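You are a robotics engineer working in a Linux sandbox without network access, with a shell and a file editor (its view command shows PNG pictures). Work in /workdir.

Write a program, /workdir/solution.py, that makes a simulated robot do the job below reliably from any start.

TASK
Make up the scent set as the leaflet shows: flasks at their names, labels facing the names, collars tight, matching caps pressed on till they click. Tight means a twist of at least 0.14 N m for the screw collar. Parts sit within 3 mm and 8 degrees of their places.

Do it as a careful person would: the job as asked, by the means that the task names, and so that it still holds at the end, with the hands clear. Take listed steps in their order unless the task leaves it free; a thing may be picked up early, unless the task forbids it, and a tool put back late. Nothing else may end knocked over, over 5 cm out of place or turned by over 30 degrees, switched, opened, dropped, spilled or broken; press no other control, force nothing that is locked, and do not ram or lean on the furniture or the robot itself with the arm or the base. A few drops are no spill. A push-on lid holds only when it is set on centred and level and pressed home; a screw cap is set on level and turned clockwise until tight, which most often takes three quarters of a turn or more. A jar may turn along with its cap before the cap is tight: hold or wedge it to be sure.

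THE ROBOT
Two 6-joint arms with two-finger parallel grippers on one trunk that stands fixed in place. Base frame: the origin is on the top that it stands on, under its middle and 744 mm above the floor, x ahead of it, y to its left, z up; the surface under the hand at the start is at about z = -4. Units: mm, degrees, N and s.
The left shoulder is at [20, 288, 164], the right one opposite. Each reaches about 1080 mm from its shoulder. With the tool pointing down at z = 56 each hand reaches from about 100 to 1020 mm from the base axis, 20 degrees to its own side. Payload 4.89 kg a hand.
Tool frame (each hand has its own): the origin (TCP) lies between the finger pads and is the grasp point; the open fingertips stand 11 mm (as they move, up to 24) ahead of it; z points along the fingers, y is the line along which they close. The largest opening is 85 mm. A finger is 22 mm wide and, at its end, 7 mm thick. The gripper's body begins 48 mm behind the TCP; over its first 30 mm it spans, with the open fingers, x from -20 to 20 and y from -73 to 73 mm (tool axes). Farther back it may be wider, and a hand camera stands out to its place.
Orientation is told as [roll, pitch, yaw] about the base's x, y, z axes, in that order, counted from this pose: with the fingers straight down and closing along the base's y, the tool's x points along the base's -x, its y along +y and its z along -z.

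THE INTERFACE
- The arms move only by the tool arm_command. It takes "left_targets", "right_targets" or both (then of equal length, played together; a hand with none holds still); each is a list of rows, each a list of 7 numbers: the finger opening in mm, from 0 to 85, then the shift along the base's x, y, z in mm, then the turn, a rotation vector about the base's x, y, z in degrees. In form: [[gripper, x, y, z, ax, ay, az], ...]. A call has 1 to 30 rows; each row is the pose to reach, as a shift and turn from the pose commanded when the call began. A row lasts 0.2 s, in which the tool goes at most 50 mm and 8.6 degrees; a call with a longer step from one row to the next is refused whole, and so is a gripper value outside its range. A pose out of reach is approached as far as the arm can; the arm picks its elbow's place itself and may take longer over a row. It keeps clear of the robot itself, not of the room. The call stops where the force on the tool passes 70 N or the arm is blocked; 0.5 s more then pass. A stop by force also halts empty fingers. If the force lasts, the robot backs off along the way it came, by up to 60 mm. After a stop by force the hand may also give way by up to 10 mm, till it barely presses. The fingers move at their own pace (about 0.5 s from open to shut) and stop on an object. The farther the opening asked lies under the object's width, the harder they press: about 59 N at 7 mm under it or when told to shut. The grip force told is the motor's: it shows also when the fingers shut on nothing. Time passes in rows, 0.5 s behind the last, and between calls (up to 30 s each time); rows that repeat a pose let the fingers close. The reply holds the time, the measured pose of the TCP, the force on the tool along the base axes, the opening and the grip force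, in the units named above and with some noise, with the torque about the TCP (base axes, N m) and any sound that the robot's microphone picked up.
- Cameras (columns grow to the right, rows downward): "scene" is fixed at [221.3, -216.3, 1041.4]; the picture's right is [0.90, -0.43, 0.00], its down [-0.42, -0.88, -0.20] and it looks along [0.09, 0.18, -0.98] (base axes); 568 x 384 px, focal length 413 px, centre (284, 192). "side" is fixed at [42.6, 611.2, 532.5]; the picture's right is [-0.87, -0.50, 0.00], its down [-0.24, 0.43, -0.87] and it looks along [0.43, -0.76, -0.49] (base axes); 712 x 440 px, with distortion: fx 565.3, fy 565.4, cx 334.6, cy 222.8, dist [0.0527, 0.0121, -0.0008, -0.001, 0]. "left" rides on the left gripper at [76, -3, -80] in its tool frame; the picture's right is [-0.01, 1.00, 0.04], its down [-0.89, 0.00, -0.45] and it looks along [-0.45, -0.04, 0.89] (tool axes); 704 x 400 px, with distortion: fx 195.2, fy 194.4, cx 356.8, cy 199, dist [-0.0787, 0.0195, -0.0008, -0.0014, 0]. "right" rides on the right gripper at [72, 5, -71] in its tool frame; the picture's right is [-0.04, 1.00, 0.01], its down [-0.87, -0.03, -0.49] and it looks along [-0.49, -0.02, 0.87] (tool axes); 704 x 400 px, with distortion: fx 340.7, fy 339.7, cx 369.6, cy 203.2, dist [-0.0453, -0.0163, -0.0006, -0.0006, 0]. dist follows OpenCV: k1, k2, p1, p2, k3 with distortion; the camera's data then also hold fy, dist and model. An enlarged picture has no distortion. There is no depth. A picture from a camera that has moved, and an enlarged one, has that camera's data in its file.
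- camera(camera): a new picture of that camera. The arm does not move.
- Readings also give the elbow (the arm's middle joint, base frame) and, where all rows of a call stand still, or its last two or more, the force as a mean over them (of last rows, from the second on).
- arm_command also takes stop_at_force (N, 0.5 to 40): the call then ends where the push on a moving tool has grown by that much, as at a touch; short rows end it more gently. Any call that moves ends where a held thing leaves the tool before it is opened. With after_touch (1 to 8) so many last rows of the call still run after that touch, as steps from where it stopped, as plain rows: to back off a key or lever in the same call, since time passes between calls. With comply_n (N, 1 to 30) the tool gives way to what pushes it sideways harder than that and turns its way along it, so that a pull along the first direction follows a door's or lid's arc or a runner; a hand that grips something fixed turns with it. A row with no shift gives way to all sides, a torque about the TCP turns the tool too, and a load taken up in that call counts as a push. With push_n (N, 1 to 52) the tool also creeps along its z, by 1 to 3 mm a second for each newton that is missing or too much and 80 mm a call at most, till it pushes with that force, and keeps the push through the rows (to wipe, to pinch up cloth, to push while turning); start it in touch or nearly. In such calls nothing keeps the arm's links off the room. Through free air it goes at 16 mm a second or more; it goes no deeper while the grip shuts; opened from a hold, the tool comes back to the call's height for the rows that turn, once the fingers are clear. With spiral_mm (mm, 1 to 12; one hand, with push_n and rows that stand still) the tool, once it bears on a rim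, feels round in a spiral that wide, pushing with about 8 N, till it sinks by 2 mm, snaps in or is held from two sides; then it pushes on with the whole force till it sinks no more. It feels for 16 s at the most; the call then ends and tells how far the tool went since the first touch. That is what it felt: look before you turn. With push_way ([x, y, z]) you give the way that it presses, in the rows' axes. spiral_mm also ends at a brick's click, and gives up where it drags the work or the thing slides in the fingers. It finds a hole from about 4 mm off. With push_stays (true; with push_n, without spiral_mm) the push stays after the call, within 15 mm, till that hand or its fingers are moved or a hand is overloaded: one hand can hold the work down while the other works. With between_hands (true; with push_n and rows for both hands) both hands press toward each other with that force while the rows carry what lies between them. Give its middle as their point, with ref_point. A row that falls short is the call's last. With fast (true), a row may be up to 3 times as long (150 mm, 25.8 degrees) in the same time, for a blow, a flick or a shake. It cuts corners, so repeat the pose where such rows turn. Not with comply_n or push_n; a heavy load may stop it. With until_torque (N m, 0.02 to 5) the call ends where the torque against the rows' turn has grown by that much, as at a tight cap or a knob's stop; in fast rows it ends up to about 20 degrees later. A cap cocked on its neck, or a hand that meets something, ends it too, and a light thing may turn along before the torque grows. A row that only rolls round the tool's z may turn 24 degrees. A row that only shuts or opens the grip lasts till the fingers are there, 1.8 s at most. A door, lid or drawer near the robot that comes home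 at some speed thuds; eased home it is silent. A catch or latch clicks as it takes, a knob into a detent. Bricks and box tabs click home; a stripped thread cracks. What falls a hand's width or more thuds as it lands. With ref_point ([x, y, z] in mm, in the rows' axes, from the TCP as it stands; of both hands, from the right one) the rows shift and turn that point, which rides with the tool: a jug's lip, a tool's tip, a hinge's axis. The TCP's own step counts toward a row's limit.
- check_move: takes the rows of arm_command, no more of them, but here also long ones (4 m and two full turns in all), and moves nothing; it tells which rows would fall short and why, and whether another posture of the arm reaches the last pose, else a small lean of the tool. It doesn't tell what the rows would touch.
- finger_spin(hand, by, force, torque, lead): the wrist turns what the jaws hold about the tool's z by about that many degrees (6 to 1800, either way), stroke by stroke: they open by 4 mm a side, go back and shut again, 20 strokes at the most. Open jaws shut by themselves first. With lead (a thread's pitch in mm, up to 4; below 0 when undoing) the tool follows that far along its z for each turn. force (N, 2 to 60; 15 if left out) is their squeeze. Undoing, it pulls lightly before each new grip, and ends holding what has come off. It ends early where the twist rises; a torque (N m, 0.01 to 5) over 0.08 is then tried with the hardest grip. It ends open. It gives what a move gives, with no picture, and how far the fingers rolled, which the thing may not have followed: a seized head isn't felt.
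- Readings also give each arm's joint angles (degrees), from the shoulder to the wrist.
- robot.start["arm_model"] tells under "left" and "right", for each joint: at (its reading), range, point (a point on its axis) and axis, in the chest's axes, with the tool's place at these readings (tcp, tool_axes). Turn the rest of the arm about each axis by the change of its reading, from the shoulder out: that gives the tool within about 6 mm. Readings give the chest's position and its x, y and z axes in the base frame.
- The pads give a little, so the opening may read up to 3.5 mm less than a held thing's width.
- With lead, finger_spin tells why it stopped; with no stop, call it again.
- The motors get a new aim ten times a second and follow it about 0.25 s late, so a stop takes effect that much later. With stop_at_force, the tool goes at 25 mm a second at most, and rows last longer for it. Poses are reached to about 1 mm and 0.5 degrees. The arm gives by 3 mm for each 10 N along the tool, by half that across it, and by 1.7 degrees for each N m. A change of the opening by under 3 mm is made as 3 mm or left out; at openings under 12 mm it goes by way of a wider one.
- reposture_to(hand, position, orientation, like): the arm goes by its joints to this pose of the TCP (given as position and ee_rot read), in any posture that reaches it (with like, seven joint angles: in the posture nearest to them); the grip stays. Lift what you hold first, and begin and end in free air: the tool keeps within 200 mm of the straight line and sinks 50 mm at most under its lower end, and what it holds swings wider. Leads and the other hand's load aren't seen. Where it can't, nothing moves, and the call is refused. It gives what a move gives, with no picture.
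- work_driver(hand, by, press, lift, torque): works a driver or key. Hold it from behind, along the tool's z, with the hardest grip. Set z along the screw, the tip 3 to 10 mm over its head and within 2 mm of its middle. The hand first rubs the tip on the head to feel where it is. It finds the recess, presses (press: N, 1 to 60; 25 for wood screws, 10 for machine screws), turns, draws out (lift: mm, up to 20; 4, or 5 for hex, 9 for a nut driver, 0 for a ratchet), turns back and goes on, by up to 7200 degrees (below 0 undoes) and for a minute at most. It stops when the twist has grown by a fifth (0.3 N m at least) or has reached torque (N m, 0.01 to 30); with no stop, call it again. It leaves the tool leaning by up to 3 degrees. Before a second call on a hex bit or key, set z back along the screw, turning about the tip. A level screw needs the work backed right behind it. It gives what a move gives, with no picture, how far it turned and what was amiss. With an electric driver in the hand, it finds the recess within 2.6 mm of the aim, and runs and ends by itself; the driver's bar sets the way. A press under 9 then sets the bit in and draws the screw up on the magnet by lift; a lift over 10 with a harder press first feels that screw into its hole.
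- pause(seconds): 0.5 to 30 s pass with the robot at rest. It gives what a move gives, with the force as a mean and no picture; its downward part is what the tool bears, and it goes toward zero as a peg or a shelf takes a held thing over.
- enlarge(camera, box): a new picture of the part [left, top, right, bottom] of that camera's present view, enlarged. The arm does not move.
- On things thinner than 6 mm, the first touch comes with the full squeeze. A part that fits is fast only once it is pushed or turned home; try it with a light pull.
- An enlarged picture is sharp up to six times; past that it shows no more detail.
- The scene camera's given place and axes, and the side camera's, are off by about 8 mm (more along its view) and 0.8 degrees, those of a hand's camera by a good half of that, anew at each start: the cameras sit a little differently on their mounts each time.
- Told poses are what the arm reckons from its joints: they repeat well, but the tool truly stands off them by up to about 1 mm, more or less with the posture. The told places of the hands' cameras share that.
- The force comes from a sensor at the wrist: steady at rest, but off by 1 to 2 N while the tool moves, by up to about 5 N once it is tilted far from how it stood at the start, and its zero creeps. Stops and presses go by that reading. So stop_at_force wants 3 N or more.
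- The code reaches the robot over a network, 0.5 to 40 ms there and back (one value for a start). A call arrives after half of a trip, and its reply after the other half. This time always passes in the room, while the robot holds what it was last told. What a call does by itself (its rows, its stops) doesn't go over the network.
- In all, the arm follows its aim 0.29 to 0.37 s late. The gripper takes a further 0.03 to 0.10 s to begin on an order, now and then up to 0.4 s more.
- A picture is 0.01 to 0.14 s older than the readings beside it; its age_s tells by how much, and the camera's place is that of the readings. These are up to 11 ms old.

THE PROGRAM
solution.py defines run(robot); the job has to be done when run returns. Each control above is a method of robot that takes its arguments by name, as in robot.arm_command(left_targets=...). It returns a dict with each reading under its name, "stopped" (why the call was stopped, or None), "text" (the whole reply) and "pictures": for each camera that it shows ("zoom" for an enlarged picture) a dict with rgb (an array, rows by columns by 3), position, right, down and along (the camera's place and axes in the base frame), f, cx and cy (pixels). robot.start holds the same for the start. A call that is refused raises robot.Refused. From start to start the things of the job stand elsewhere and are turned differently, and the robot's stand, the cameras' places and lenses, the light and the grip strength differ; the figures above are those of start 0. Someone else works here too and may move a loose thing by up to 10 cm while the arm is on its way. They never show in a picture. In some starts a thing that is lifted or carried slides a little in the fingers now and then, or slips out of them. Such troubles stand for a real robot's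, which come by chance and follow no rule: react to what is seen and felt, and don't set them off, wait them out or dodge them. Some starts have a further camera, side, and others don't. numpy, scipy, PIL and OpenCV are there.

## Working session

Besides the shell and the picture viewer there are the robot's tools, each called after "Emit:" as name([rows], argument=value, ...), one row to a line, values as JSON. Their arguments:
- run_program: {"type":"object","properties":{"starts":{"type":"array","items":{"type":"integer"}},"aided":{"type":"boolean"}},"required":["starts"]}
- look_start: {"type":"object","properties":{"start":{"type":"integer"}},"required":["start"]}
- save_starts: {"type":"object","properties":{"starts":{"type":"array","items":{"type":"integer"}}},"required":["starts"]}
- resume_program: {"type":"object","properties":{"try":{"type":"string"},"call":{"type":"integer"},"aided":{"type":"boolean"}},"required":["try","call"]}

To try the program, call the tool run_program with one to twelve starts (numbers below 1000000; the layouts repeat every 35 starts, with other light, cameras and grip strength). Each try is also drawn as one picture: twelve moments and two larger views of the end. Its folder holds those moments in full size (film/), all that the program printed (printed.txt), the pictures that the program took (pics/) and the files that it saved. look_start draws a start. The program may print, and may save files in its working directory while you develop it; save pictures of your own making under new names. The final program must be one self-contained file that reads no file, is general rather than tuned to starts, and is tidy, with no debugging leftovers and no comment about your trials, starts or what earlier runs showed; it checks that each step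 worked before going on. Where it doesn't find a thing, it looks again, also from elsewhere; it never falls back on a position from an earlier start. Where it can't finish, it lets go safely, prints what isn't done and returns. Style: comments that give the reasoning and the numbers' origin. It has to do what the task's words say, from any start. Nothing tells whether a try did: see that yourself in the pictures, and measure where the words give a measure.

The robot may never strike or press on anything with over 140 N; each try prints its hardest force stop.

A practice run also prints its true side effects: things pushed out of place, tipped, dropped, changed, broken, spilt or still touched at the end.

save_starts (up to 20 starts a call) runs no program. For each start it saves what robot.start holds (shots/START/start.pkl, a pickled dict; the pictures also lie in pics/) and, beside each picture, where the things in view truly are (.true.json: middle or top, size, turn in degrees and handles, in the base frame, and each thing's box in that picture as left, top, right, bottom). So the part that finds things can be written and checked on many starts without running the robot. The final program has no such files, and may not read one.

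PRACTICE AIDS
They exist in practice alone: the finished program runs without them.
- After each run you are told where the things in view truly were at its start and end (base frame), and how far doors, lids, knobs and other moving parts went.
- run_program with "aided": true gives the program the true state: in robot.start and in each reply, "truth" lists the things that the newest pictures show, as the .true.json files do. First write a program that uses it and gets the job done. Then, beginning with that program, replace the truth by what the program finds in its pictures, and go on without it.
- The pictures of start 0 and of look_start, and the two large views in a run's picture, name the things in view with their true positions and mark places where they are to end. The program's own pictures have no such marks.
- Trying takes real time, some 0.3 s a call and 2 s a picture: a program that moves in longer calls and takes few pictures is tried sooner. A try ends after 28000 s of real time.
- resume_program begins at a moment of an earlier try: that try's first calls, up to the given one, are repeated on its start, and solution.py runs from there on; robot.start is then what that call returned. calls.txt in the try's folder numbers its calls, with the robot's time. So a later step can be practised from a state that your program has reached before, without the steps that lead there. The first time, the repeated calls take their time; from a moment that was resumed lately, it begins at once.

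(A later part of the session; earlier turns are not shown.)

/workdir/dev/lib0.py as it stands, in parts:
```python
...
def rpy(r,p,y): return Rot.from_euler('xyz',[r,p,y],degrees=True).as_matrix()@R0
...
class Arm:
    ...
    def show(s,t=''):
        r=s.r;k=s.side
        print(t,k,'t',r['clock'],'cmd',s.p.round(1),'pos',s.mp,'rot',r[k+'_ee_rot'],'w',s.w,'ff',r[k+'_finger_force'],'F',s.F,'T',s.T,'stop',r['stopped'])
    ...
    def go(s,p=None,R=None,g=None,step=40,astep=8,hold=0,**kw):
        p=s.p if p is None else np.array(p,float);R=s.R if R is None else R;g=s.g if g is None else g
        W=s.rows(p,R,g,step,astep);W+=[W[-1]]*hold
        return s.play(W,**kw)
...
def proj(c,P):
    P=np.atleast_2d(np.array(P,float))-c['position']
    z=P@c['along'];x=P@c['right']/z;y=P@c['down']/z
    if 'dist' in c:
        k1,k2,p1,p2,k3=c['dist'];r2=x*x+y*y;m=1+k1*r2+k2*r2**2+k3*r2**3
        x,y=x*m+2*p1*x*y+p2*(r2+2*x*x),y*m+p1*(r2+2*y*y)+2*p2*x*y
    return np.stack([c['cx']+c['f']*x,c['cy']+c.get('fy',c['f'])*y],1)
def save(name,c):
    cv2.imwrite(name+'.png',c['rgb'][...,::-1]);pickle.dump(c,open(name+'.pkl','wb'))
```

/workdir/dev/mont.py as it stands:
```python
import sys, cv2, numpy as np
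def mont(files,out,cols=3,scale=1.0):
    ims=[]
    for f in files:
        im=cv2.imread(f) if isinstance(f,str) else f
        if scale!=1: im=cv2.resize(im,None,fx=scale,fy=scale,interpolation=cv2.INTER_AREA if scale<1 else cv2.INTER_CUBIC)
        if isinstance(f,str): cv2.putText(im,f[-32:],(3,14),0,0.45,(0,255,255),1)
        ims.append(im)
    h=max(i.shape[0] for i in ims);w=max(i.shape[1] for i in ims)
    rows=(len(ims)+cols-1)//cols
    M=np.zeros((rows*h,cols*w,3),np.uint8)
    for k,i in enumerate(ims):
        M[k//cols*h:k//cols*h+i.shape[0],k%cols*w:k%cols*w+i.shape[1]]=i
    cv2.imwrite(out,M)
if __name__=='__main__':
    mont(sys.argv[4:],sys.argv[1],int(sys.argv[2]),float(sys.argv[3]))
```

View /workdir/dev/m1.png

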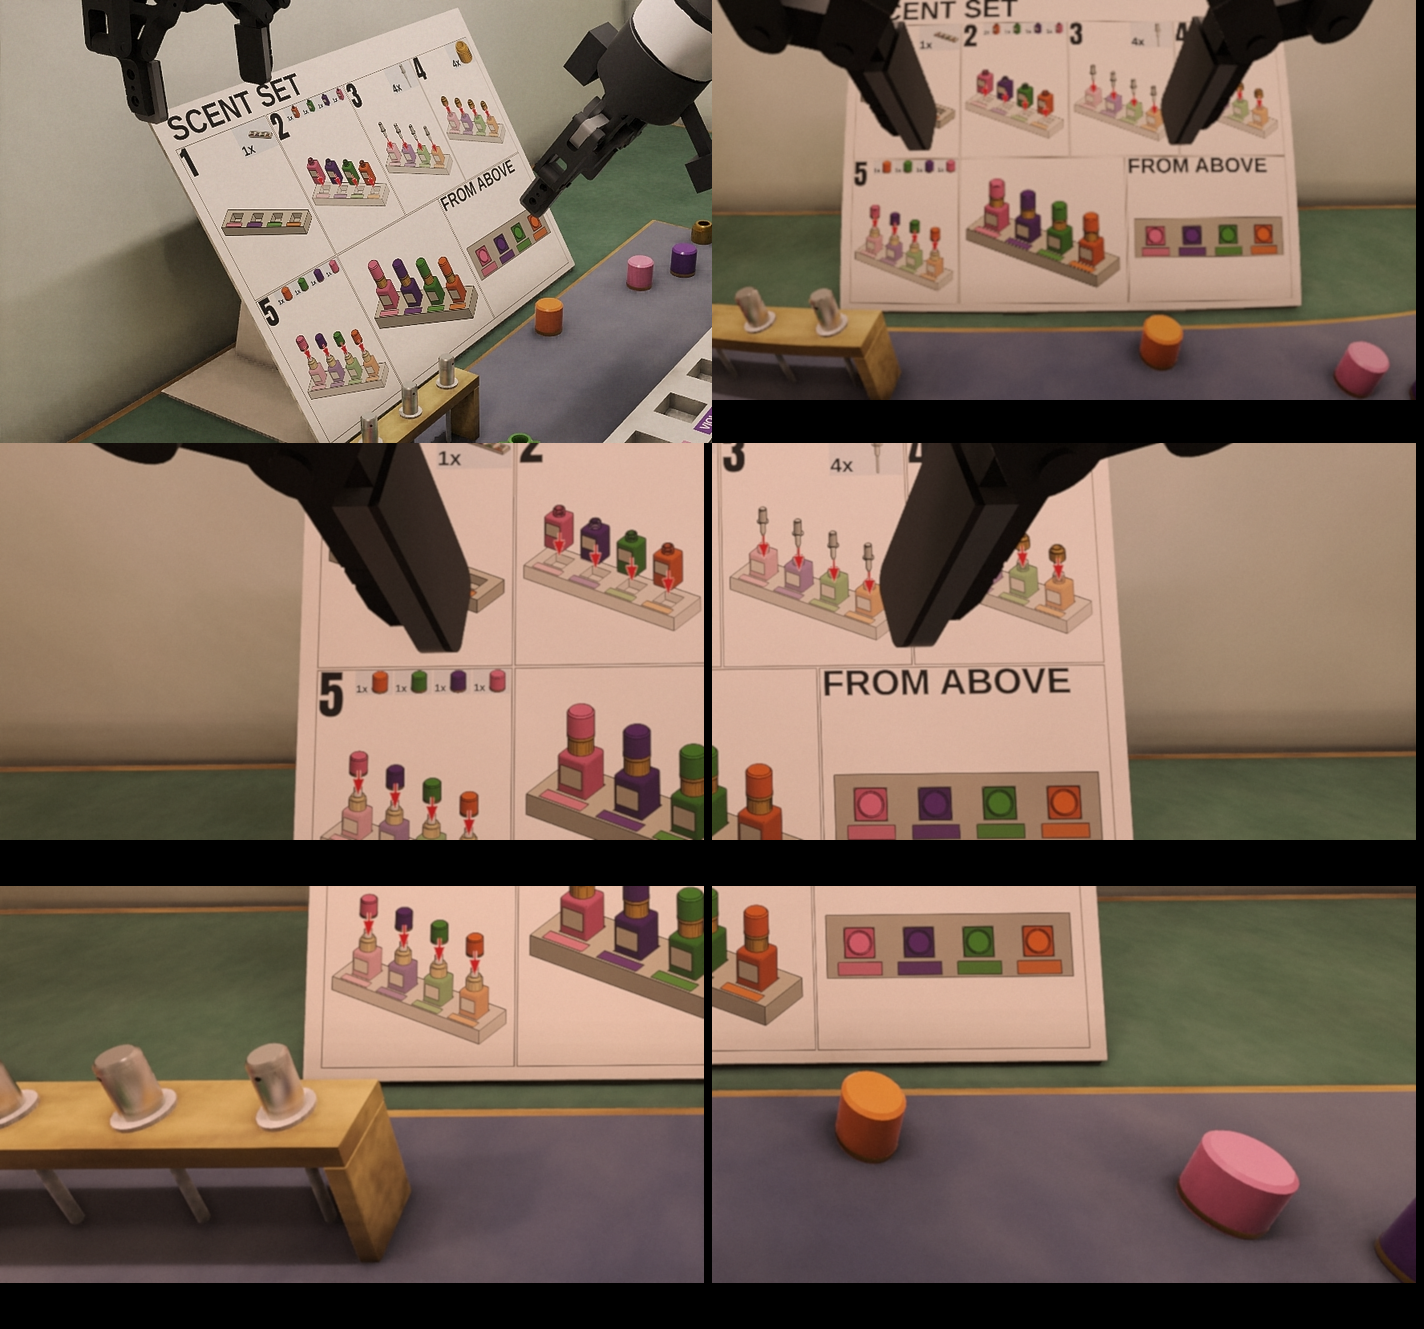

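View /workdir/dev/m2.png

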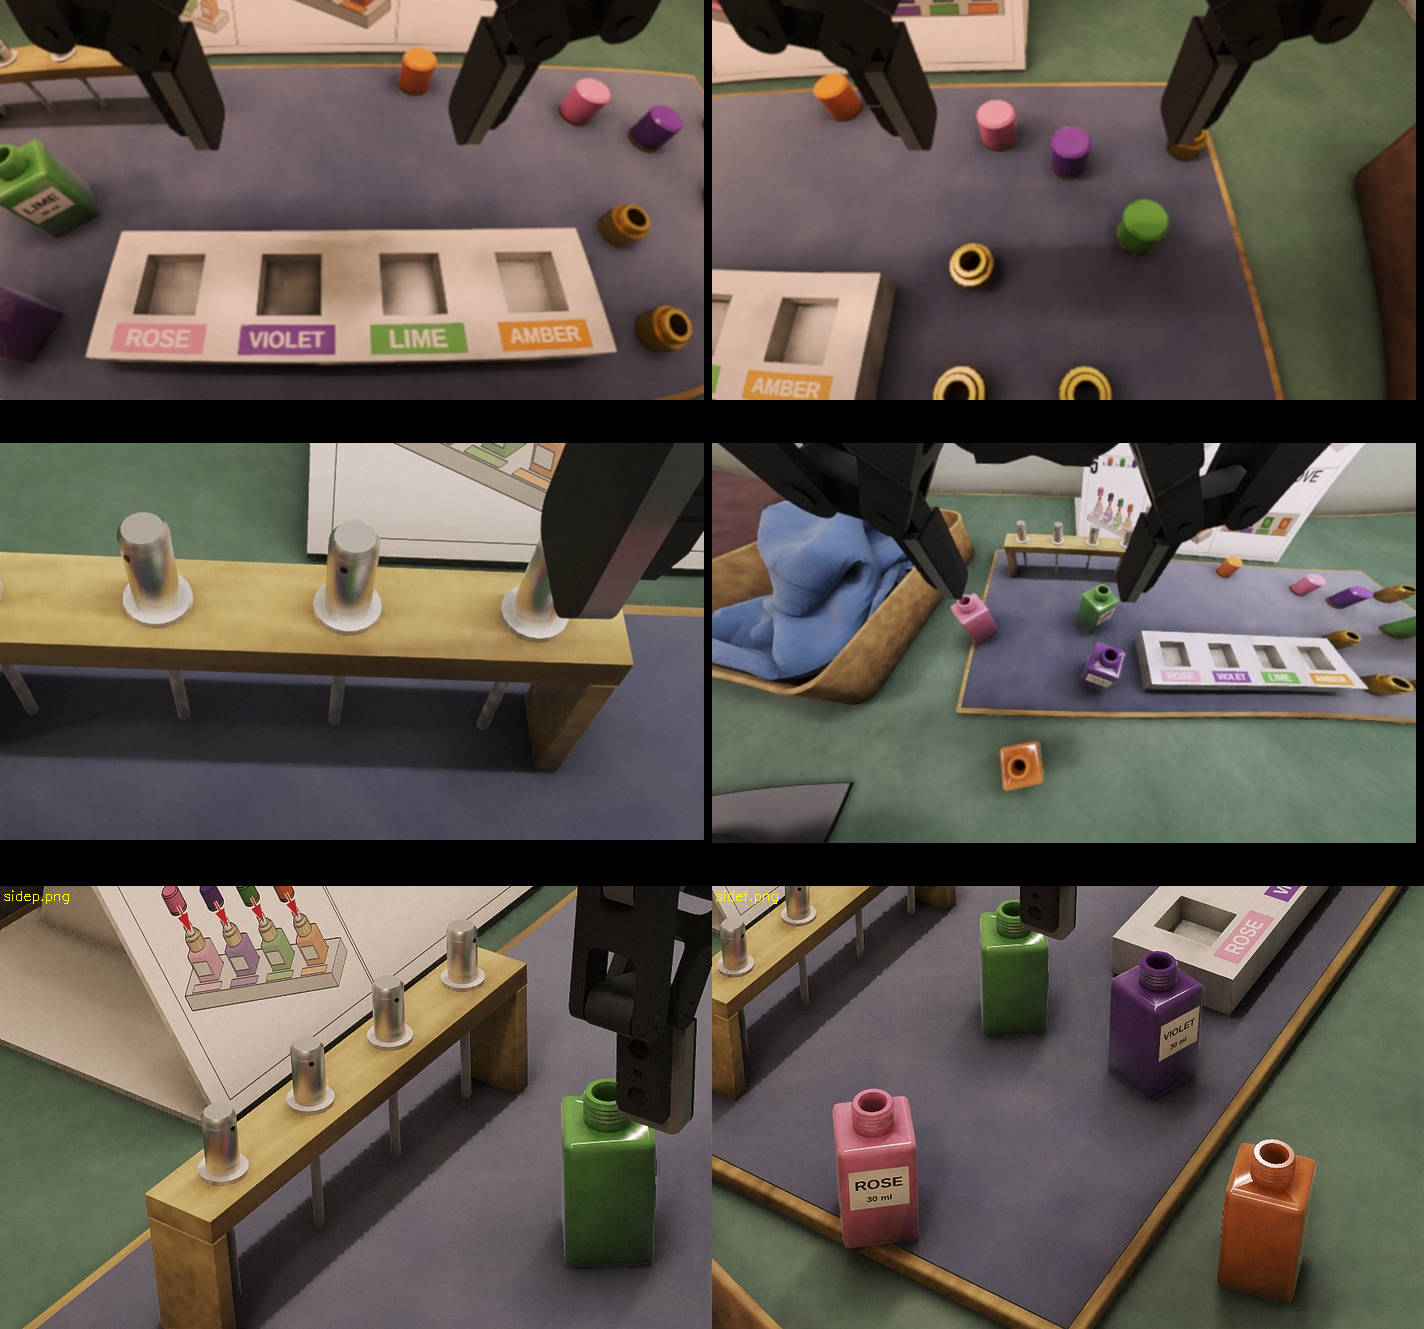

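```bash
cd /workdir; python3 dev/mont.py dev/m1.png 3 0.75 shots/{17,31,26,28,6,10}/pics/000_side.png; for s in 17 31 26 28 9 0 5 29 32; do echo $s; cat shots/$s/pics/000_scene.json; echo; done; python3 - <<'E'
import pickle,numpy as np,sys
sys.path.insert(0,'dev')
from lib0 import *
for s in range(0,35,3):
    d=pickle.load(open(f'shots/{s}/start.pkl','rb'))
    o=''
    for k in('left','right'):
        c=d['pictures'][k];R=rpy(*d[k+'_ee_rot'])
        o+=f" {(R.T@(c['position']-d[k+'_position'])).round(0)} {(R.T@c['along']).round(2)} {d['arm_model'][k]['point'][0]}"
    print(s,o,d['chest position'])
E
```

```text
17
{"position": [345.4, -566.2, 1362.7], "right": [0.9662, 0.2576, 0.0], "down": [0.2468, -0.9257, -0.2865], "along": [-0.0738, 0.2769, -0.9581], "f": 518.7, "cx": 284.0, "cy": 192.0, "age_s": 0.065}
31
{"position": [298.3, -38.0, 1057.2], "right": [0.9867, 0.1626, 0.0], "down": [0.1593, -0.9666, -0.2008], "along": [-0.0327, 0.1982, -0.9796], "f": 373.4, "cx": 284.0, "cy": 192.0, "age_s": 0.033}
26
{"position": [304.3, 87.6, 1077.4], "right": [-0.9808, 0.195, 0.0], "down": [0.1912, 0.962, -0.1951], "along": [-0.038, -0.1914, -0.9808], "f": 390.4, "cx": 284.0, "cy": 192.0, "age_s": 0.059}
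28
{"position": [305.4, -13.5, 1103.2], "right": [-0.1119, -0.993, -0.0372], "down": [-0.9936, 0.1113, 0.0171], "along": [-0.0128, 0.0388, -0.9992], "f": 468.6, "cx": 284.0, "cy": 192.0, "age_s": 0.053}
9
{"position": [236.2, 35.1, 1087.8], "right": [-0.8037, -0.5951, 0.0], "down": [-0.5915, 0.7988, -0.1099], "along": [0.0654, -0.0884, -0.9939], "f": 382.2, "cx": 284.0, "cy": 192.0, "age_s": 0.098}
0
{"position": [221.3, -216.3, 1041.4], "right": [0.9024, -0.431, 0.0], "down": [-0.4218, -0.8832, -0.2049], "along": [0.0883, 0.1849, -0.9788], "f": 413.3, "cx": 284.0, "cy": 192.0, "age_s": 0.104}
5
{"position": [156.8, -431.7, 1157.0], "right": [0.9586, -0.2847, 0.0], "down": [-0.2729, -0.9187, -0.2854], "along": [0.0813, 0.2736, -0.9584], "f": 442.6, "cx": 284.0, "cy": 192.0, "age_s": 0.03}
29
{"position": [94.9, 118.7, 1024.4], "right": [-0.7939, -0.608, 0.0], "down": [-0.5567, 0.7269, -0.4023], "along": [0.2446, -0.3194, -0.9155], "f": 353.4, "cx": 284.0, "cy": 192.0, "age_s": 0.048}
32
{"position": [212.3, 110.1, 1068.2], "right": [-0.5191, -0.8547, 0.0], "down": [-0.8423, 0.5115, -0.1701], "along": [0.1454, -0.0883, -0.9854], "f": 416.8, "cx": 284.0, "cy": 192.0, "age_s": 0.09}
0  [ 77.  -4. -81.] [-0.45 -0.04  0.89] [60.0, 420.0, 0.0] [ 74.   4. -72.] [-0.49 -0.02  0.87] [60.0, -420.0, 0.0] [0.0, 0.0, 164.0]
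3  [ 78.  -4. -81.] [-0.4  -0.06  0.92] [60.0, 420.0, 0.0] [ 84.  -3. -80.] [-0.42  0.05  0.91] [60.0, -420.0, 0.0] [0.1, -0.1, 164.0]
6  [ 85.  -1. -79.] [-0.46  0.01  0.89] [60.0, 420.0, 0.0] [ 79.   0. -78.] [-0.5   0.06  0.87] [60.0, -420.0, 0.0] [-0.2, 0.1, 163.9]
9  [ 82.   1. -77.] [-0.43  0.01  0.9 ] [60.0, 420.0, 0.0] [ 85.   0. -80.] [-0.48 -0.06  0.87] [60.0, -420.0, 0.0] [0.1, -0.2, 163.7]
12  [ 76.  -2. -81.] [-0.42  0.05  0.91] [60.0, 420.0, 0.0] [ 81.  -6. -78.] [-0.42 -0.07  0.9 ] [60.0, -420.0, 0.0] [-0.1, -0.1, 163.8]
15  [ 84.  -4. -79.] [-0.47  0.06  0.88] [60.0, 420.0, 0.0] [ 83.   4. -81.] [-0.41 -0.05  0.91] [60.0, -420.0, 0.0] [0.1, 0.3, 164.0]
18  [ 84.  -4. -79.] [-0.36  0.02  0.93] [60.0, 420.0, 0.0] [ 81.  -2. -84.] [-0.46 -0.01  0.89] [60.0, -420.0, 0.0] [0.2, -0.2, 164.1]
21  [ 80.  -3. -79.] [-0.37 -0.07  0.93] [60.0, 420.0, 0.0] [ 85.  -5. -82.] [-0.35 -0.05  0.94] [60.0, -420.0, 0.0] [-0.0, 0.0, 164.1]
24  [ 78.   3. -80.] [-0.49 -0.02  0.87] [60.0, 420.0, 0.0] [ 77.  -4. -79.] [-0.39  0.04  0.92] [60.0, -420.0, 0.0] [0.1, 0.0, 164.0]
27  [ 80.  -0. -81.] [-0.42 -0.03  0.9 ] [60.0, 420.0, 0.0] [ 78.  -2. -80.] [-0.36 -0.02  0.93] [60.0, -420.0, 0.0] [0.1, -0.1, 163.9]
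30  [ 84.   1. -80.] [-0.41 -0.02  0.91] [60.0, 420.0, 0.0] [ 86.   0. -82.] [-0.49  0.    0.87] [60.0, -420.0, 0.0] [-0.0, -0.0, 164.1]
33  [ 83.  -7. -78.] [-0.46  0.07  0.89] [60.0, 420.0, 0.0] [ 87.   0. -80.] [-0.44  0.04  0.9 ] [60.0, -420.0, 0.0] [-0.1, -0.1, 164.0]
```

View /workdir/dev/m1.png

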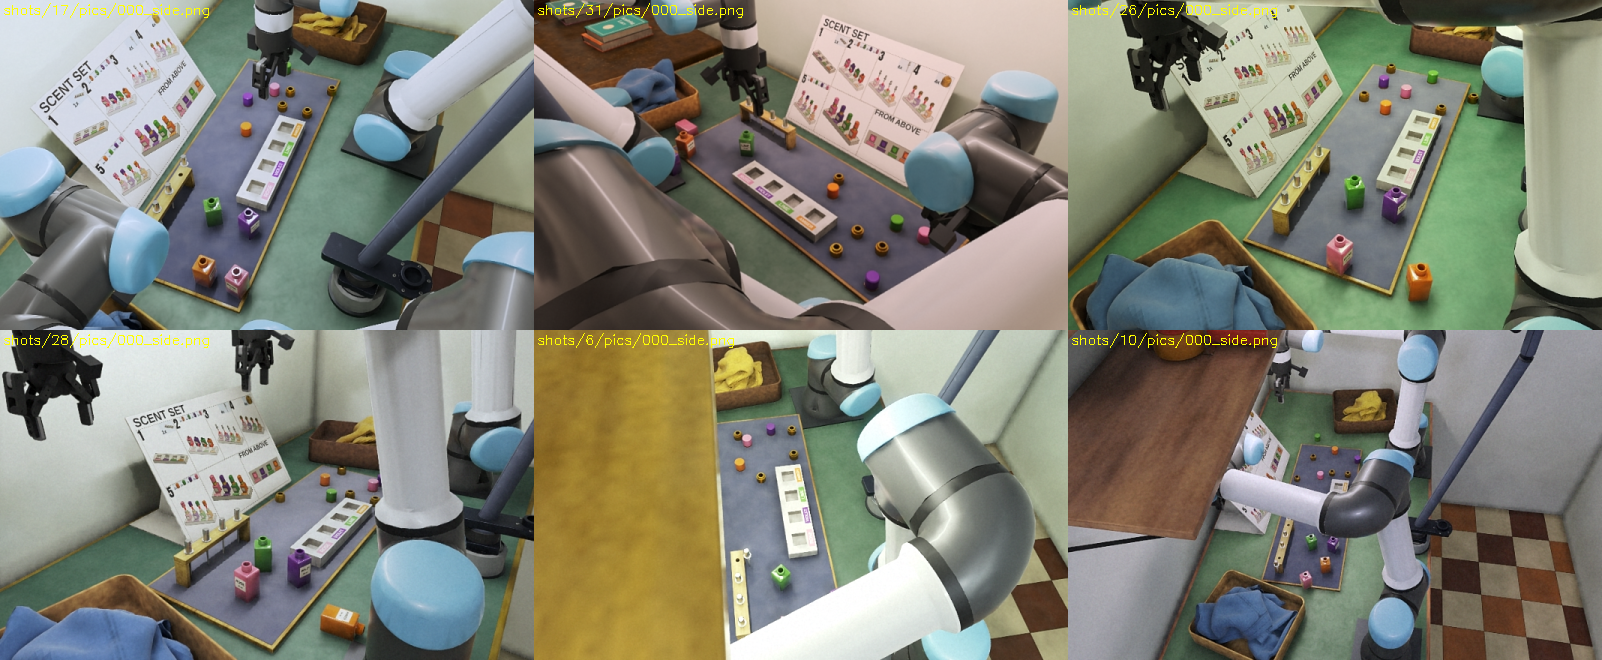

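```bash
cd /workdir; cat >> dev/lib0.py <<'E'
LOG=open('log.txt','w')
def print(*a):
    LOG.write(' '.join(str(x) for x in a)+'\n');LOG.flush()
def zoom(A,P,rad,name=None):
    c0=A.robot.start['pictures'][A.side];Rs=rpy(*A.robot.start[A.side+'_ee_rot']);ps=np.array(A.robot.start[A.side+'_position'])
    D=A.mR@Rs.T
    c=dict(c0);c['position']=A.mp+D@(c0['position']-ps)
    for k in('right','down','along'):c[k]=D@c0[k]
    rad=np.ones(3)*rad
    u=proj(c,[np.array(P)+rad*[i,j,k] for i in(-1,1) for j in(-1,1) for k in(-1,1)])
    lo=np.clip(u.min(0),0,[704,400]);hi=np.clip(u.max(0),0,[704,400])
    r=A.robot.enlarge(camera=A.side,box=[int(lo[0]),int(lo[1]),int(hi[0]),int(hi[1])]);z=r['pictures']['zoom']
    z['tcp']=A.mp;z['R']=A.mR;z['w']=A.w
    print(name,lo,hi,r['text'],z['rgb'].shape,z['f'],z['cx'],z['cy'],(A.mR.T@(z['position']-A.mp)).round(2),list(r))
    if name:save(name,z)
    return z
def view(A,P,yaw,el,dist):
    # camera on a line that leans el degrees from the vertical
    R=rpy(0,26-el,yaw);al=R@np.array([-np.sin(np.radians(26)),0,np.cos(np.radians(26))])
    al=R@np.array([-np.sin(np.radians(18)),0,np.cos(np.radians(18))])
    return np.array(P)-al*dist-R@np.array([80,0,-80.]),R
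E
cat > dev/e2.py <<'E'
def run(robot):
    L=Arm(robot,'left');Rr=Arm(robot,'right')
    L.go([380,380,240]);Rr.go([380,-380,240])
    for yaw in (0,90,-90,170,-170):
      for z in(50,130):
        t=time.time()
        rows=[[60,*(np.array([60+r,420,z])-L.p).tolist(),0,0,yaw] for r in range(300,90,-10)]
        print(yaw,z,robot.check_move(left_targets=rows)['text'][:330],time.time()-t)
    for yaw in (0,90,-90,170):
        rows=[[60,*(np.array([330,0,150])-Rr.p).tolist(),0,0,yaw]]+[[60,*(np.array([157,y,z])-Rr.p).tolist(),0,0,yaw] for y,z in [(150,130),(200,130),(250,130),(300,130),(340,130),(379,130),(379,50)]]
        print(yaw,robot.check_move(right_targets=rows)['text'][:330])
    T=[275,-145,25]
    for A in (Rr,L):
        for i,(yaw,el,d) in enumerate([(0,15,240),(0,45,210),(70,40,230),(110,20,230),(-70,40,230),(-120,25,230)]):
            if i==4:A.go(R=rpy(0,0,0))
            A.go(*view(A,T,yaw,el,d),hold=2);A.show()
            zoom(A,T,[35,125,5],f'cal_{A.side}{i}')
        if A is Rr:
            for n,P in (('col',[331,-323,17]),('cap',[438,-334,21])):
                for i,(yaw,el,d) in enumerate([(-60,30,170),(0,50,190),(60,55,190)]):
                    A.go(*view(A,P,yaw,el,d),hold=2);zoom(A,P,20,f'{n}{i}')
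            A.go([380,-420,240],rpy(0,0,0))
    A=L
    for n,P in (('pump',[452,59,75]),('fl',[276,59,45])):
        for i,(yaw,el,d) in enumerate([(-60,30,200),(0,55,220),(40,45,210)]):
            A.go(*view(A,P,yaw,el,d),hold=2);zoom(A,P,[25,25,35] if n=='fl' else 20,f'{n}{i}')
    A.go([290,-145,120],rpy(0,0,0))
    for g in (85,60,40,27,12,0):
        A.go(g=g,hold=2);A.show();zoom(A,A.p,[12,55,20],f'fing{g}')
E
cat dev/lib0.py dev/e2.py > solution.py
```

```text
(no output)
```

Emit:
run_program(starts=[0])

```text
start 0: the program ran to its end; ended at 89 s after 80 calls; force stops 0; side effects: none; picture: runs/004_start0/film.png
truly, at the start (base frame, mm): rose flask middle [338.0, 209.0, 41.0], turned -140.0 degrees; spray pump middle [454.0, 157.0, 51.0], turned -91.0 degrees; violet flask middle [276.0, 59.0, 41.0], turned -111.0 degrees; spray pump middle [453.0, 108.0, 51.0], turned -129.0 degrees; lime flask middle [357.0, 57.0, 41.0], turned -56.0 degrees; spray pump middle [452.0, 59.0, 51.0], turned -113.0 degrees; amber flask middle [184.0, 140.0, 30.0], turned 101.0 degrees; spray pump middle [451.0, 11.0, 51.0], turned -91.0 degrees; screw collar middle [263.0, -321.0, 17.0], turned -91.0 degrees; pink flask cap middle [438.0, -334.0, 21.0], turned 105.0 degrees; screw collar middle [261.0, -385.0, 17.0], turned -91.0 degrees; purple flask cap middle [410.0, -386.0, 21.0], turned -123.0 degrees; screw collar middle [331.0, -323.0, 17.0], turned -91.0 degrees; green flask cap middle [351.0, -427.0, 21.0], turned -45.0 degrees; screw collar middle [423.0, -474.0, 17.0], turned -22.0 degrees; orange flask cap middle [474.0, -202.0, 21.0], turned 150.0 degrees
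truly, at the end (base frame, mm): rose flask middle [338.0, 209.0, 41.0], turned -140.0 degrees; spray pump middle [454.0, 157.0, 51.0], turned -91.0 degrees; violet flask middle [276.0, 59.0, 41.0], turned -111.0 degrees; spray pump middle [453.0, 108.0, 51.0], turned -129.0 degrees; lime flask middle [357.0, 57.0, 41.0], turned -56.0 degrees; spray pump middle [452.0, 59.0, 51.0], turned -113.0 degrees; amber flask middle [184.0, 140.0, 30.0], turned 101.0 degrees; spray pump middle [451.0, 11.0, 51.0], turned -91.0 degrees; screw collar middle [263.0, -321.0, 17.0], turned -91.0 degrees; pink flask cap middle [438.0, -334.0, 21.0], turned 105.0 degrees; screw collar middle [261.0, -385.0, 17.0], turned -91.0 degrees; purple flask cap middle [410.0, -386.0, 21.0], turned -123.0 degrees; screw collar middle [331.0, -323.0, 17.0], turned -91.0 degrees; green flask cap middle [351.0, -427.0, 21.0], turned -45.0 degrees; screw collar middle [423.0, -474.0, 17.0], turned -22.0 degrees; orange flask cap middle [474.0, -202.0, 21.0], turned 150.0 degrees
```

```bash
cd /workdir; cat $(ls -d runs/* | tail -1)/log.txt | sed 's/left hand would fall short//; s/, 1[0-9]//g' | cut -c1-260 | awk 'NR<=22 || /fing|col|w [0-6]/'
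```

```text
0 50 : row 9, 20, 21 (row 9: the arm would meet the robot's body; short by 9.0 mm and 0.0 degrees; no clear posture reaches the last pose from here) 0.1439986228942871
0 130 : row 12, 20, 21 (row 12: the arm would meet the robot's body; short by 13.0 mm and 0.0 degrees; no clear posture reaches the last pose from here) 0.12886714935302734
90 50 : row 9, 20, 21 (row 9: the arm would meet the robot's body; short by 9.0 mm and 0.0 degrees; no clear posture reaches the last pose from here) 0.1691884994506836
90 130 : row 12, 20, 21 (row 12: the arm would meet the robot's body; short by 13.0 mm and 0.0 degrees; no clear posture reaches the last pose from here) 0.16314959526062012
-90 50 : row 9, 20, 21 (row 9: the arm would meet the robot's body; short by 9.0 mm and 0.0 degrees; no clear posture reaches the last pose from here) 0.16918683052062988
-90 130 : row 12, 20, 21 (row 12: the arm would meet the robot's body; short by 13.0 mm and 0.0 degrees; no clear posture reaches the last pose from here) 0.15413427352905273
170 50 : row 9, 20, 21 (row 9: the arm would meet the robot's body; short by 9.0 mm and 0.0 degrees; no clear posture reaches the last pose from here) 0.1706712245941162
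170 130 : row 12, 20, 21 (row 12: the arm would meet the robot's body; short by 13.0 mm and 0.0 degrees; no clear posture reaches the last pose from here) 0.159592866897583
-170 50 : row 1, 2, 3, 4, 5, 6, 7, 8, 9, 20, 21 (row 1: joint 6 at its end (1 is at the shoulder); short by 23.0 mm and 20.0 degrees; no clear posture reaches the last pose from here) 0.14837193489074707
-170 130 : row 1, 2, 3, 4, 5, 6, 7, 8, 9, 20, 21 (row 1: joint 6 at its end (1 is at the shoulder); short by 14.0 mm and 19.0 degrees; no clear posture reaches the last pose from here) 0.15082716941833496
0 right hand would fall short: row 2, 3, 4, 5, 6, 7, 8 (row 2: the arm would meet the other arm; short by 4.0 mm and 0.0 degrees; no clear posture reaches the last pose from here)
90 right hand would fall short: row 3, 4, 5, 6, 7, 8 (row 3: the arm would meet the other arm; short by 30.0 mm and 0.0 degrees; no clear posture reaches the last pose from here)
-90 right hand would fall short: row 2, 3, 4, 5, 6, 7, 8 (row 2: the arm would meet the other arm; short by 6.0 mm and 0.0 degrees; no clear posture reaches the last pose from here)
170 right hand would fall short: row 3, 4, 5, 6, 7, 8 (row 3: the arm would meet the other arm; short by 47.0 mm and 0.0 degrees; no clear posture reaches the last pose from here)
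 right t 7.1 cmd [ 309.  -145.   169.4] pos [ 308.9 -144.7  169.5] rot [-0.3.9, 0.2] w 85.1 ff 0.1 F [-0.1 -0.7 -0.2] T [ 0.12  0.01 -0.03] stop None
cal_right0 [173.37091168  71.32354768] [568.17623562 188.78933025] 1.73 times; it has an f, cx and cy of its own (397, 704, 3) 590.7 349.7 329.7 [ 74.04   3.83 -72.02] ['stopped', 'text', '1.73 times; it has an f, cx and cy of its own', 'pictures']
 right t 9.0 cmd [ 250.3 -145.   143.1] pos [ 250.4 -144.7  143.1] rot [-0.1, -19.0, -0.2] w 85.1 ff 0.0 F [ 0.2  0.3 -0.6] T [-0.02 -0.01  0.  ] stop None
cal_right1 [124.32290015  63.40117826] [614.48815697 186.6244633 ] 1.38 times; it has an f, cx and cy of its own (397, 704, 3) 468.6 352.3 311.2 [ 74.06   3.85 -72.15] ['stopped', 'text', '1.38 times; it has an f, cx and cy of its own', 'pictures']
 right t 11.9 cmd [ 266.5 -168.4  161.8] pos [ 266.7 -168.2  161.5] rot [0.1, -13.9, 69.9] w 85.1 ff 0.0 F [ 0.4  0.6 -0.6] T [-0.05  0.04  0.02] stop None
cal_right2 [188.23531977   0.        ] [464.63765442 261.91797913] 1.47 times; it has an f, cx and cy of its own (397, 704, 3) 499.7 419.3 310.2 [ 74.36   3.88 -72.27] ['stopped', 'text', '1.47 times; it has an f, cx and cy of its own', 'pictures']
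 right t 14.2 cmd [ 267. -123.  162.] pos [ 266.7 -123.   162.1] rot [0.3, 6.00.0] w 85.1 ff 0.1 F [ 0.2 -0.7  0. ] T [0.1  0.03 0.01] stop None
cal_right3 [272.08992722   0.        ] [503.85396434 300.25687147] 1.29 times; it has an f, cx and cy of its own (397, 704, 3) 438.8 327.7 270.1 [ 74.25   3.87 -72.11] ['stopped', 'text', '1.29 times; it has an f, cx and cy of its own', 'pictures']
col0 [303.32950686  60.47734638] [434.16691863 202.83585344] 2.76 times; it has an f, cx and cy of its own (397, 704, 3) 939.7 354.9 400.0 [ 74.34   3.98 -71.99] ['stopped', 'text', '2.76 times; it has an f, cx and cy of its own', 'pictures']
col1 [322.26935981  69.57003552] [426.73846319 197.28830432] 3.06 times; it has an f, cx and cy of its own (397, 704, 3) 1044.0 338.1 415.9 [ 74.48   3.81 -71.87] ['stopped', 'text', '3.06 times; it has an f, cx and cy of its own', 'pictures']
col2 [322.24386352  69.76424804] [426.79762158 197.57105381] 3.06 times; it has an f, cx and cy of its own (397, 704, 3) 1044.0 338.1 415.9 [ 74.41   3.92 -72.16] ['stopped', 'text', '3.06 times; it has an f, cx and cy of its own', 'pictures']
fing85 [249.709499  218.7668585] [496.74871471 303.67369457] 2.70 times; it has an f, cx and cy of its own (397, 704, 3) 527.8 303.7 22.4 [ 76.52  -3.94 -80.36] ['stopped', 'text', '2.70 times; it has an f, cx and cy of its own', 'pictures']
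 left t 82.3 cmd [ 290. -145.  120.] pos [ 289.8 -144.6  120.5] rot [-0.1, -0.2, 0.0] w 60.5 ff 0.0 F [ 0.  -0.2 -0.3] T [0.06 0.   0.  ] stop None
fing60 [249.6482595  218.63291063] [496.82362886 303.54836893] 2.70 times; it has an f, cx and cy of its own (397, 704, 3) 527.8 303.7 22.4 [ 76.62  -3.94 -80.36] ['stopped', 'text', '2.70 times; it has an f, cx and cy of its own', 'pictures']
 left t 83.8 cmd [ 290. -145.  120.] pos [ 289.7 -144.6  120.4] rot [-0.1, -0.2, 0.0] w 40.3 ff 0.0 F [ 0.1 -0.1 -0.1] T [ 0.05  0.02 -0.01] stop None
fing40 [249.59860012 218.852218  ] [496.8784323  303.85392443] 2.70 times; it has an f, cx and cy of its own (397, 704, 3) 527.8 303.7 22.4 [ 76.52  -3.94 -80.46] ['stopped', 'text', '2.70 times; it has an f, cx and cy of its own', 'pictures']
 left t 85.3 cmd [ 290. -145.  120.] pos [ 289.7 -144.6  120.4] rot [-0.1, -0.2, 0.0] w 27.2 ff 0.1 F [-0.3  0.  -0.3] T [ 0.03 -0.04 -0.01] stop None
fing27 [249.59860012 218.852218  ] [496.8784323  303.85392443] 2.70 times; it has an f, cx and cy of its own (397, 704, 3) 527.8 303.7 22.4 [ 76.52  -3.94 -80.36] ['stopped', 'text', '2.70 times; it has an f, cx and cy of its own', 'pictures']
 left t 87.3 cmd [ 290. -145.  120.] pos [ 289.8 -144.6  120.3] rot [-0.1, -0.2, 0.0] w 12.4 ff 0.1 F [-0.3  0.1 -0.2] T [ 0.02 -0.04 -0.01] stop None
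fing12 [249.42600823 218.80362526] [497.08362469 303.90911191] 2.69 times; it has an f, cx and cy of its own (397, 704, 3) 525.4 302.3 23.0 [ 76.62  -3.94 -80.46] ['stopped', 'text', '2.69 times; it has an f, cx and cy of its own', 'pictures']
 left t 88.8 cmd [ 290. -145.  120.] pos [ 289.8 -144.6  120.3] rot [-0.1, -0.2, 0.0] w 0.0 ff 43.0 F [ 0.  -0.2 -0.1] T [ 0.06  0.   -0.01] stop None
fing0 [249.42600823 218.80362526] [497.08362469 303.90911191] 2.69 times; it has an f, cx and cy of its own (397, 704, 3) 525.4 302.3 23.0 [ 76.62  -3.84 -80.36] ['stopped', 'text', '2.69 times; it has an f, cx and cy of its own', 'pictures']
```

```bash
cd /workdir/runs/004_start0; python3 - <<'E'
import sys;sys.path.insert(0,'/workdir/dev')
from mont import *
r=lambda f:cv2.imread(f+'.png')[::-1,::-1].copy()
mont([r(f'{n}{i}')[:,180:524] for n in('col','cap','pump','fl') for i in range(3)],'/workdir/dev/m1.png',6,0.85)
mont([r(f'cal_{n}{i}') for n in('left','right') for i in (0,2,5)]+[r(f'fing{g}') for g in (85,27,0)],'/workdir/dev/m2.png',3,0.7)
E
```

```text
(no output)
```

View /workdir/dev/m1.png

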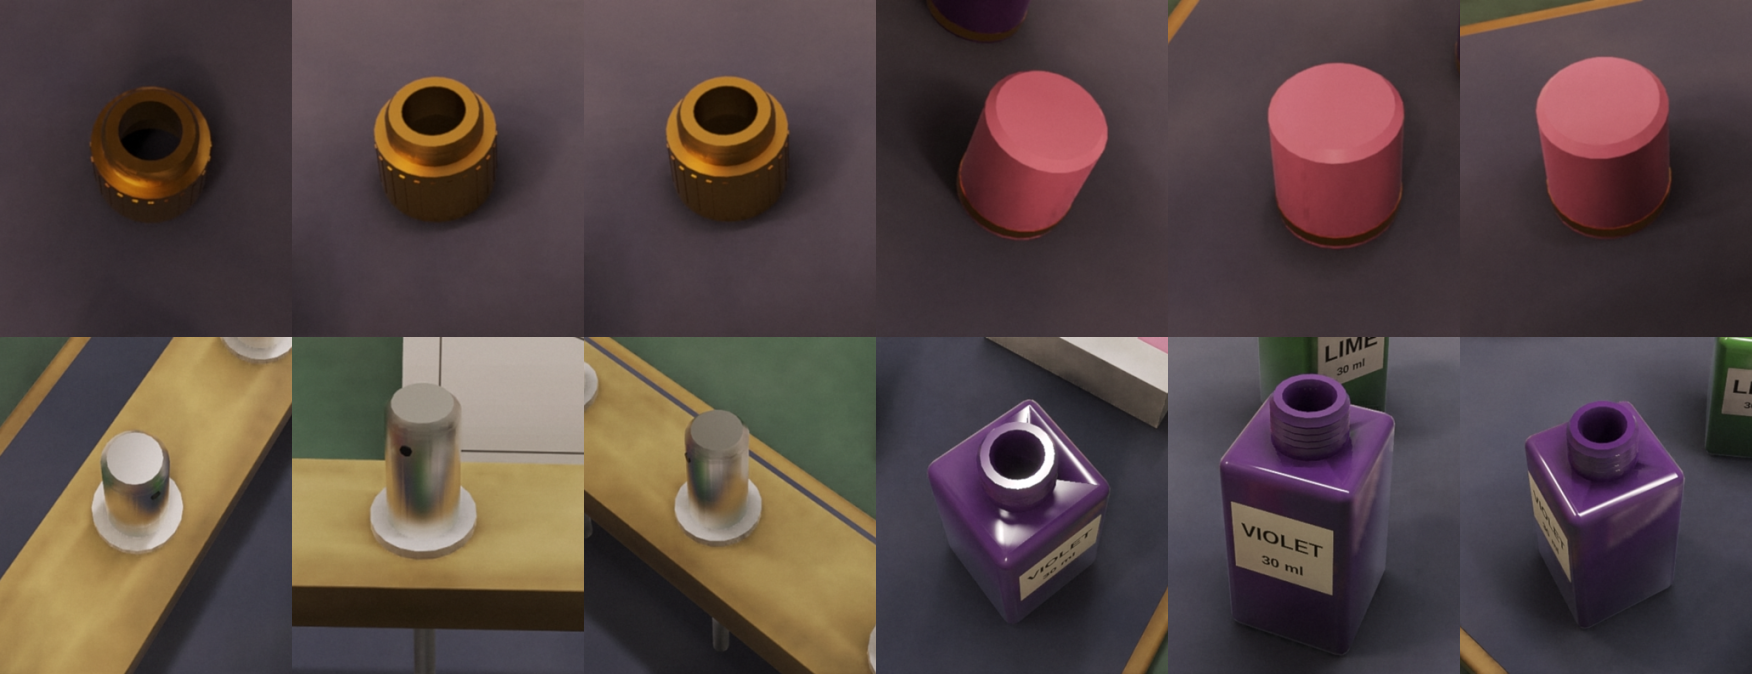

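View /workdir/dev/m2.png

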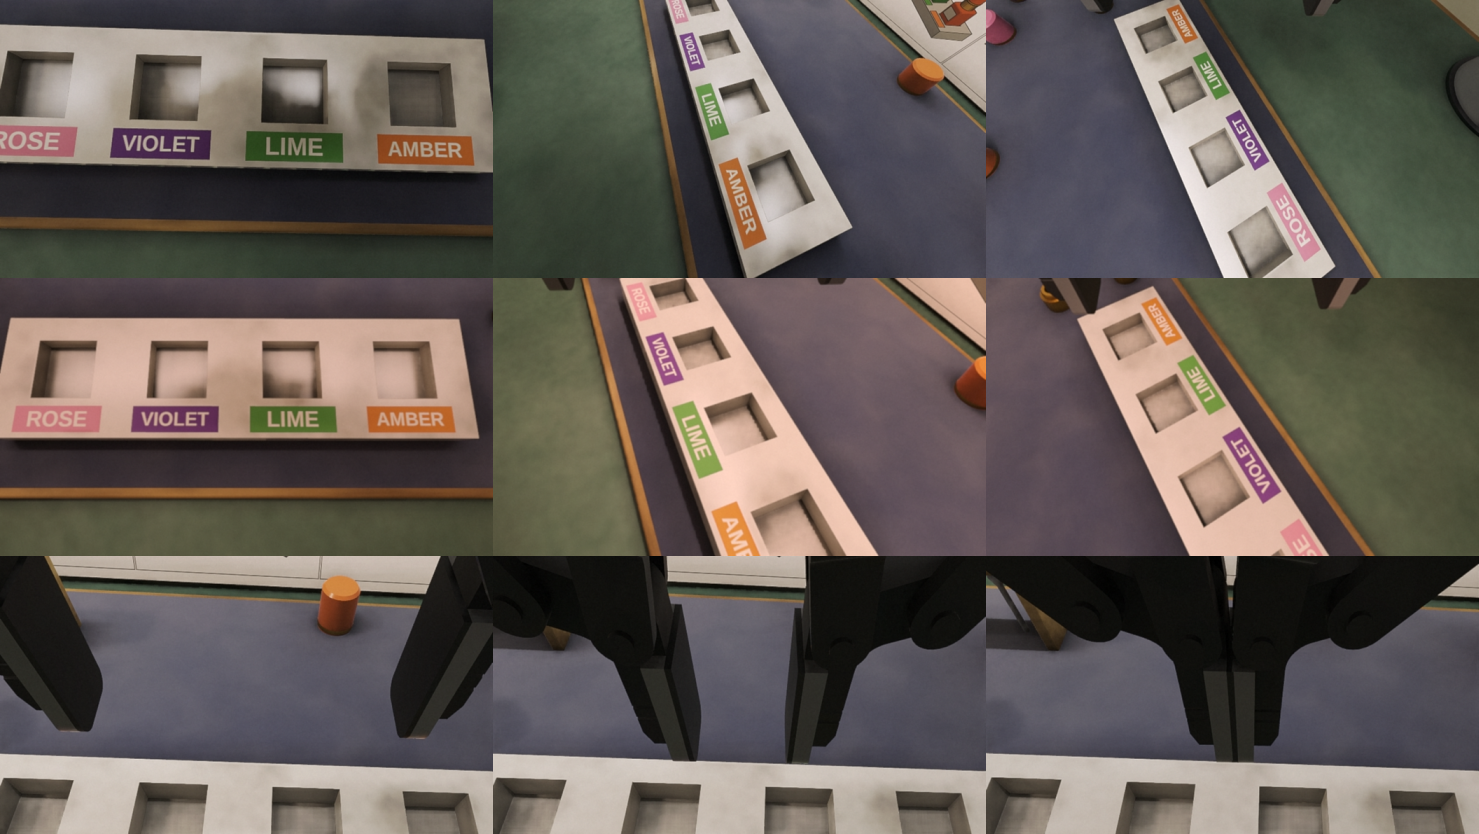

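```bash
cd /workdir; cat > dev/c1.py <<'E'
import numpy as np,cv2,pickle,sys
from scipy.optimize import least_squares
from scipy.spatial.transform import Rotation as Rot
D='runs/004_start0/'
def axes(c): 
    A=np.array([c['right'],c['down'],c['along']]);u,_,v=np.linalg.svd(A);return u@v
def proj(c,P,k=np.zeros(6)):
    A=axes(c);pos=c['position']+A.T@k[:3];A=Rot.from_rotvec(k[3:],degrees=True).as_matrix()@A
    Q=(P-pos)@A.T
    return Q[...,:2]/Q[...,2:]*c['f']+[c['cx'],c['cy']]
def rect(c,z,k=np.zeros(6),res=.25):
    X,Y=np.meshgrid(np.arange(340,220,-res),np.arange(20,-310,-res),indexing='ij')
    P=np.stack([X,Y,X*0+z],-1);u=proj(c,P,k).astype('f4')
    return cv2.remap(c['rgb'],u[...,0],u[...,1],cv2.INTER_CUBIC),P
if __name__=='__main__':
  out=[]
  for side in('left','right'):
    C=[pickle.load(open(D+f'cal_{side}{i}.pkl','rb')) for i in range(6)]
    k=np.zeros(6);z=28
    for it in range(3):
        Rs=[rect(c,z,k) for c in C]
        ref,P=Rs[1];g=cv2.cvtColor(ref,cv2.COLOR_RGB2GRAY)
        s=cv2.cvtColor(ref,cv2.COLOR_RGB2HSV)[...,1].astype('f4')*(g>60);row=int(np.argmax(cv2.blur(s[:,200:1100].mean(1)[:,None],(1,50))[:440]))
        pts=[(row,c) for c in range(170,1160,60)]
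        obs=[]
        for j,(r,c) in enumerate(pts):
            t=ref[r-40:r+40,c-40:c+40]
            for i,(im,_) in enumerate(Rs):
                w=im[max(r-70,0):r+70,c-70:c+70]
                m=cv2.matchTemplate(w,t,cv2.TM_CCOEFF_NORMED);_,v,_,(x,y)=cv2.minMaxLoc(m)
                if v>.9 and 0<x<m.shape[1]-1 and 0<y<m.shape[0]-1:
                    sp=lambda a,b,c:(a-c)/(2*(a-2*b+c))
                    dy=y+sp(*m[y-1:y+2,x])-30;dx=x+sp(*m[y,x-1:x+2])-30
                    obs.append((i,j,proj(C[i],P[r,c]-[dy*.25,dx*.25,0],k)))
        P0=np.array([P[r,c] for r,c in pts])
        def res(x):
            Q=x[6:].reshape(-1,3)
            return np.r_[np.concatenate([(proj(C[i],Q[j],x[:6])-u)*230/C[i]['f'] for i,j,u in obs]),(Q-P0).ravel()*1e-3,x[:3]*.02,x[3:6]*.2]
        r=least_squares(res,np.r_[k,P0.ravel()],loss='soft_l1',f_scale=.2)
        k=r.x[:6];Q=r.x[6:].reshape(-1,3);z=np.median(Q[:,2])
        cov=np.linalg.inv(r.jac.T@r.jac)
        print(side,len(obs),k.round(2),'z',z.round(2),Q[:,2].std().round(2),'rms',np.sqrt(np.mean(r.fun[:2*len(obs)]**2)).round(3),(np.sqrt(np.diag(cov))[:6]*.3).round(2))
    e=r.fun[:2*len(obs)].reshape(-1,2);I=np.array([o[0] for o in obs])
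    print([e[I==i].mean(0).round(2).tolist() for i in range(6)])
    c=C[0];print('cam in tool',(c['R'].T@(c['position']+axes(c).T@k[:3]-c['tcp'])).round(2))
    np.save(f'dev/k_{side}.npy',k)
    im=np.median([rect(c,z,k)[0] for c in C[:2]],0).astype('u1')
    for y in range(0,1320,40): cv2.line(im,(y,0),(y,8 if y%200 else 20),(255,255,0))
    out.append(im[...,::-1])
  cv2.imwrite('dev/m1.png',np.vstack(out))
E
python3 dev/c1.py
```

```text
left 81 [-1.51 -2.45  8.95 -0.15 -0.05  0.41] z 32.09 0.05 rms 0.074 [0.46 0.45 2.11 0.1  0.14 0.26]
left 96 [-1.24 -2.44  8.25 -0.12  0.03  0.44] z 32.17 0.18 rms 0.159 [0.47 0.43 1.91 0.08 0.14 0.23]
left 96 [-1.27 -2.42  8.27 -0.12  0.02  0.44] z 32.17 0.2 rms 0.157 [0.47 0.43 1.91 0.08 0.14 0.23]
[[-0.01, -0.04], [-0.0, 0.04], [-0.02, -0.01], [0.02, 0.07], [0.1, -0.05], [-0.07, 0.09]]
cam in tool [ 75.33  -5.32 -72.  ]
right 68 [-1.23e+00 -9.90e-01 -1.47e+01 -1.00e-02 -8.60e-01  4.90e-01] z 31.62 0.13 rms 0.092 [0.57 0.68 2.38 0.13 0.16 0.29]
right 91 [ -1.1   -1.05 -15.28   0.02  -0.8    0.38] z 31.61 0.13 rms 0.478 [0.48 0.55 2.27 0.09 0.15 0.23]
right 91 [ -1.09  -1.04 -15.25   0.02  -0.79   0.38] z 31.62 0.12 rms 0.411 [0.48 0.55 2.28 0.09 0.15 0.23]
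[[-0.03, -0.07], [-0.04, -0.01], [-0.02, -0.04], [-0.01, 0.1], [0.17, -0.05], [-0.19, -0.23]]
cam in tool [ 82.41   3.11 -84.84]
```

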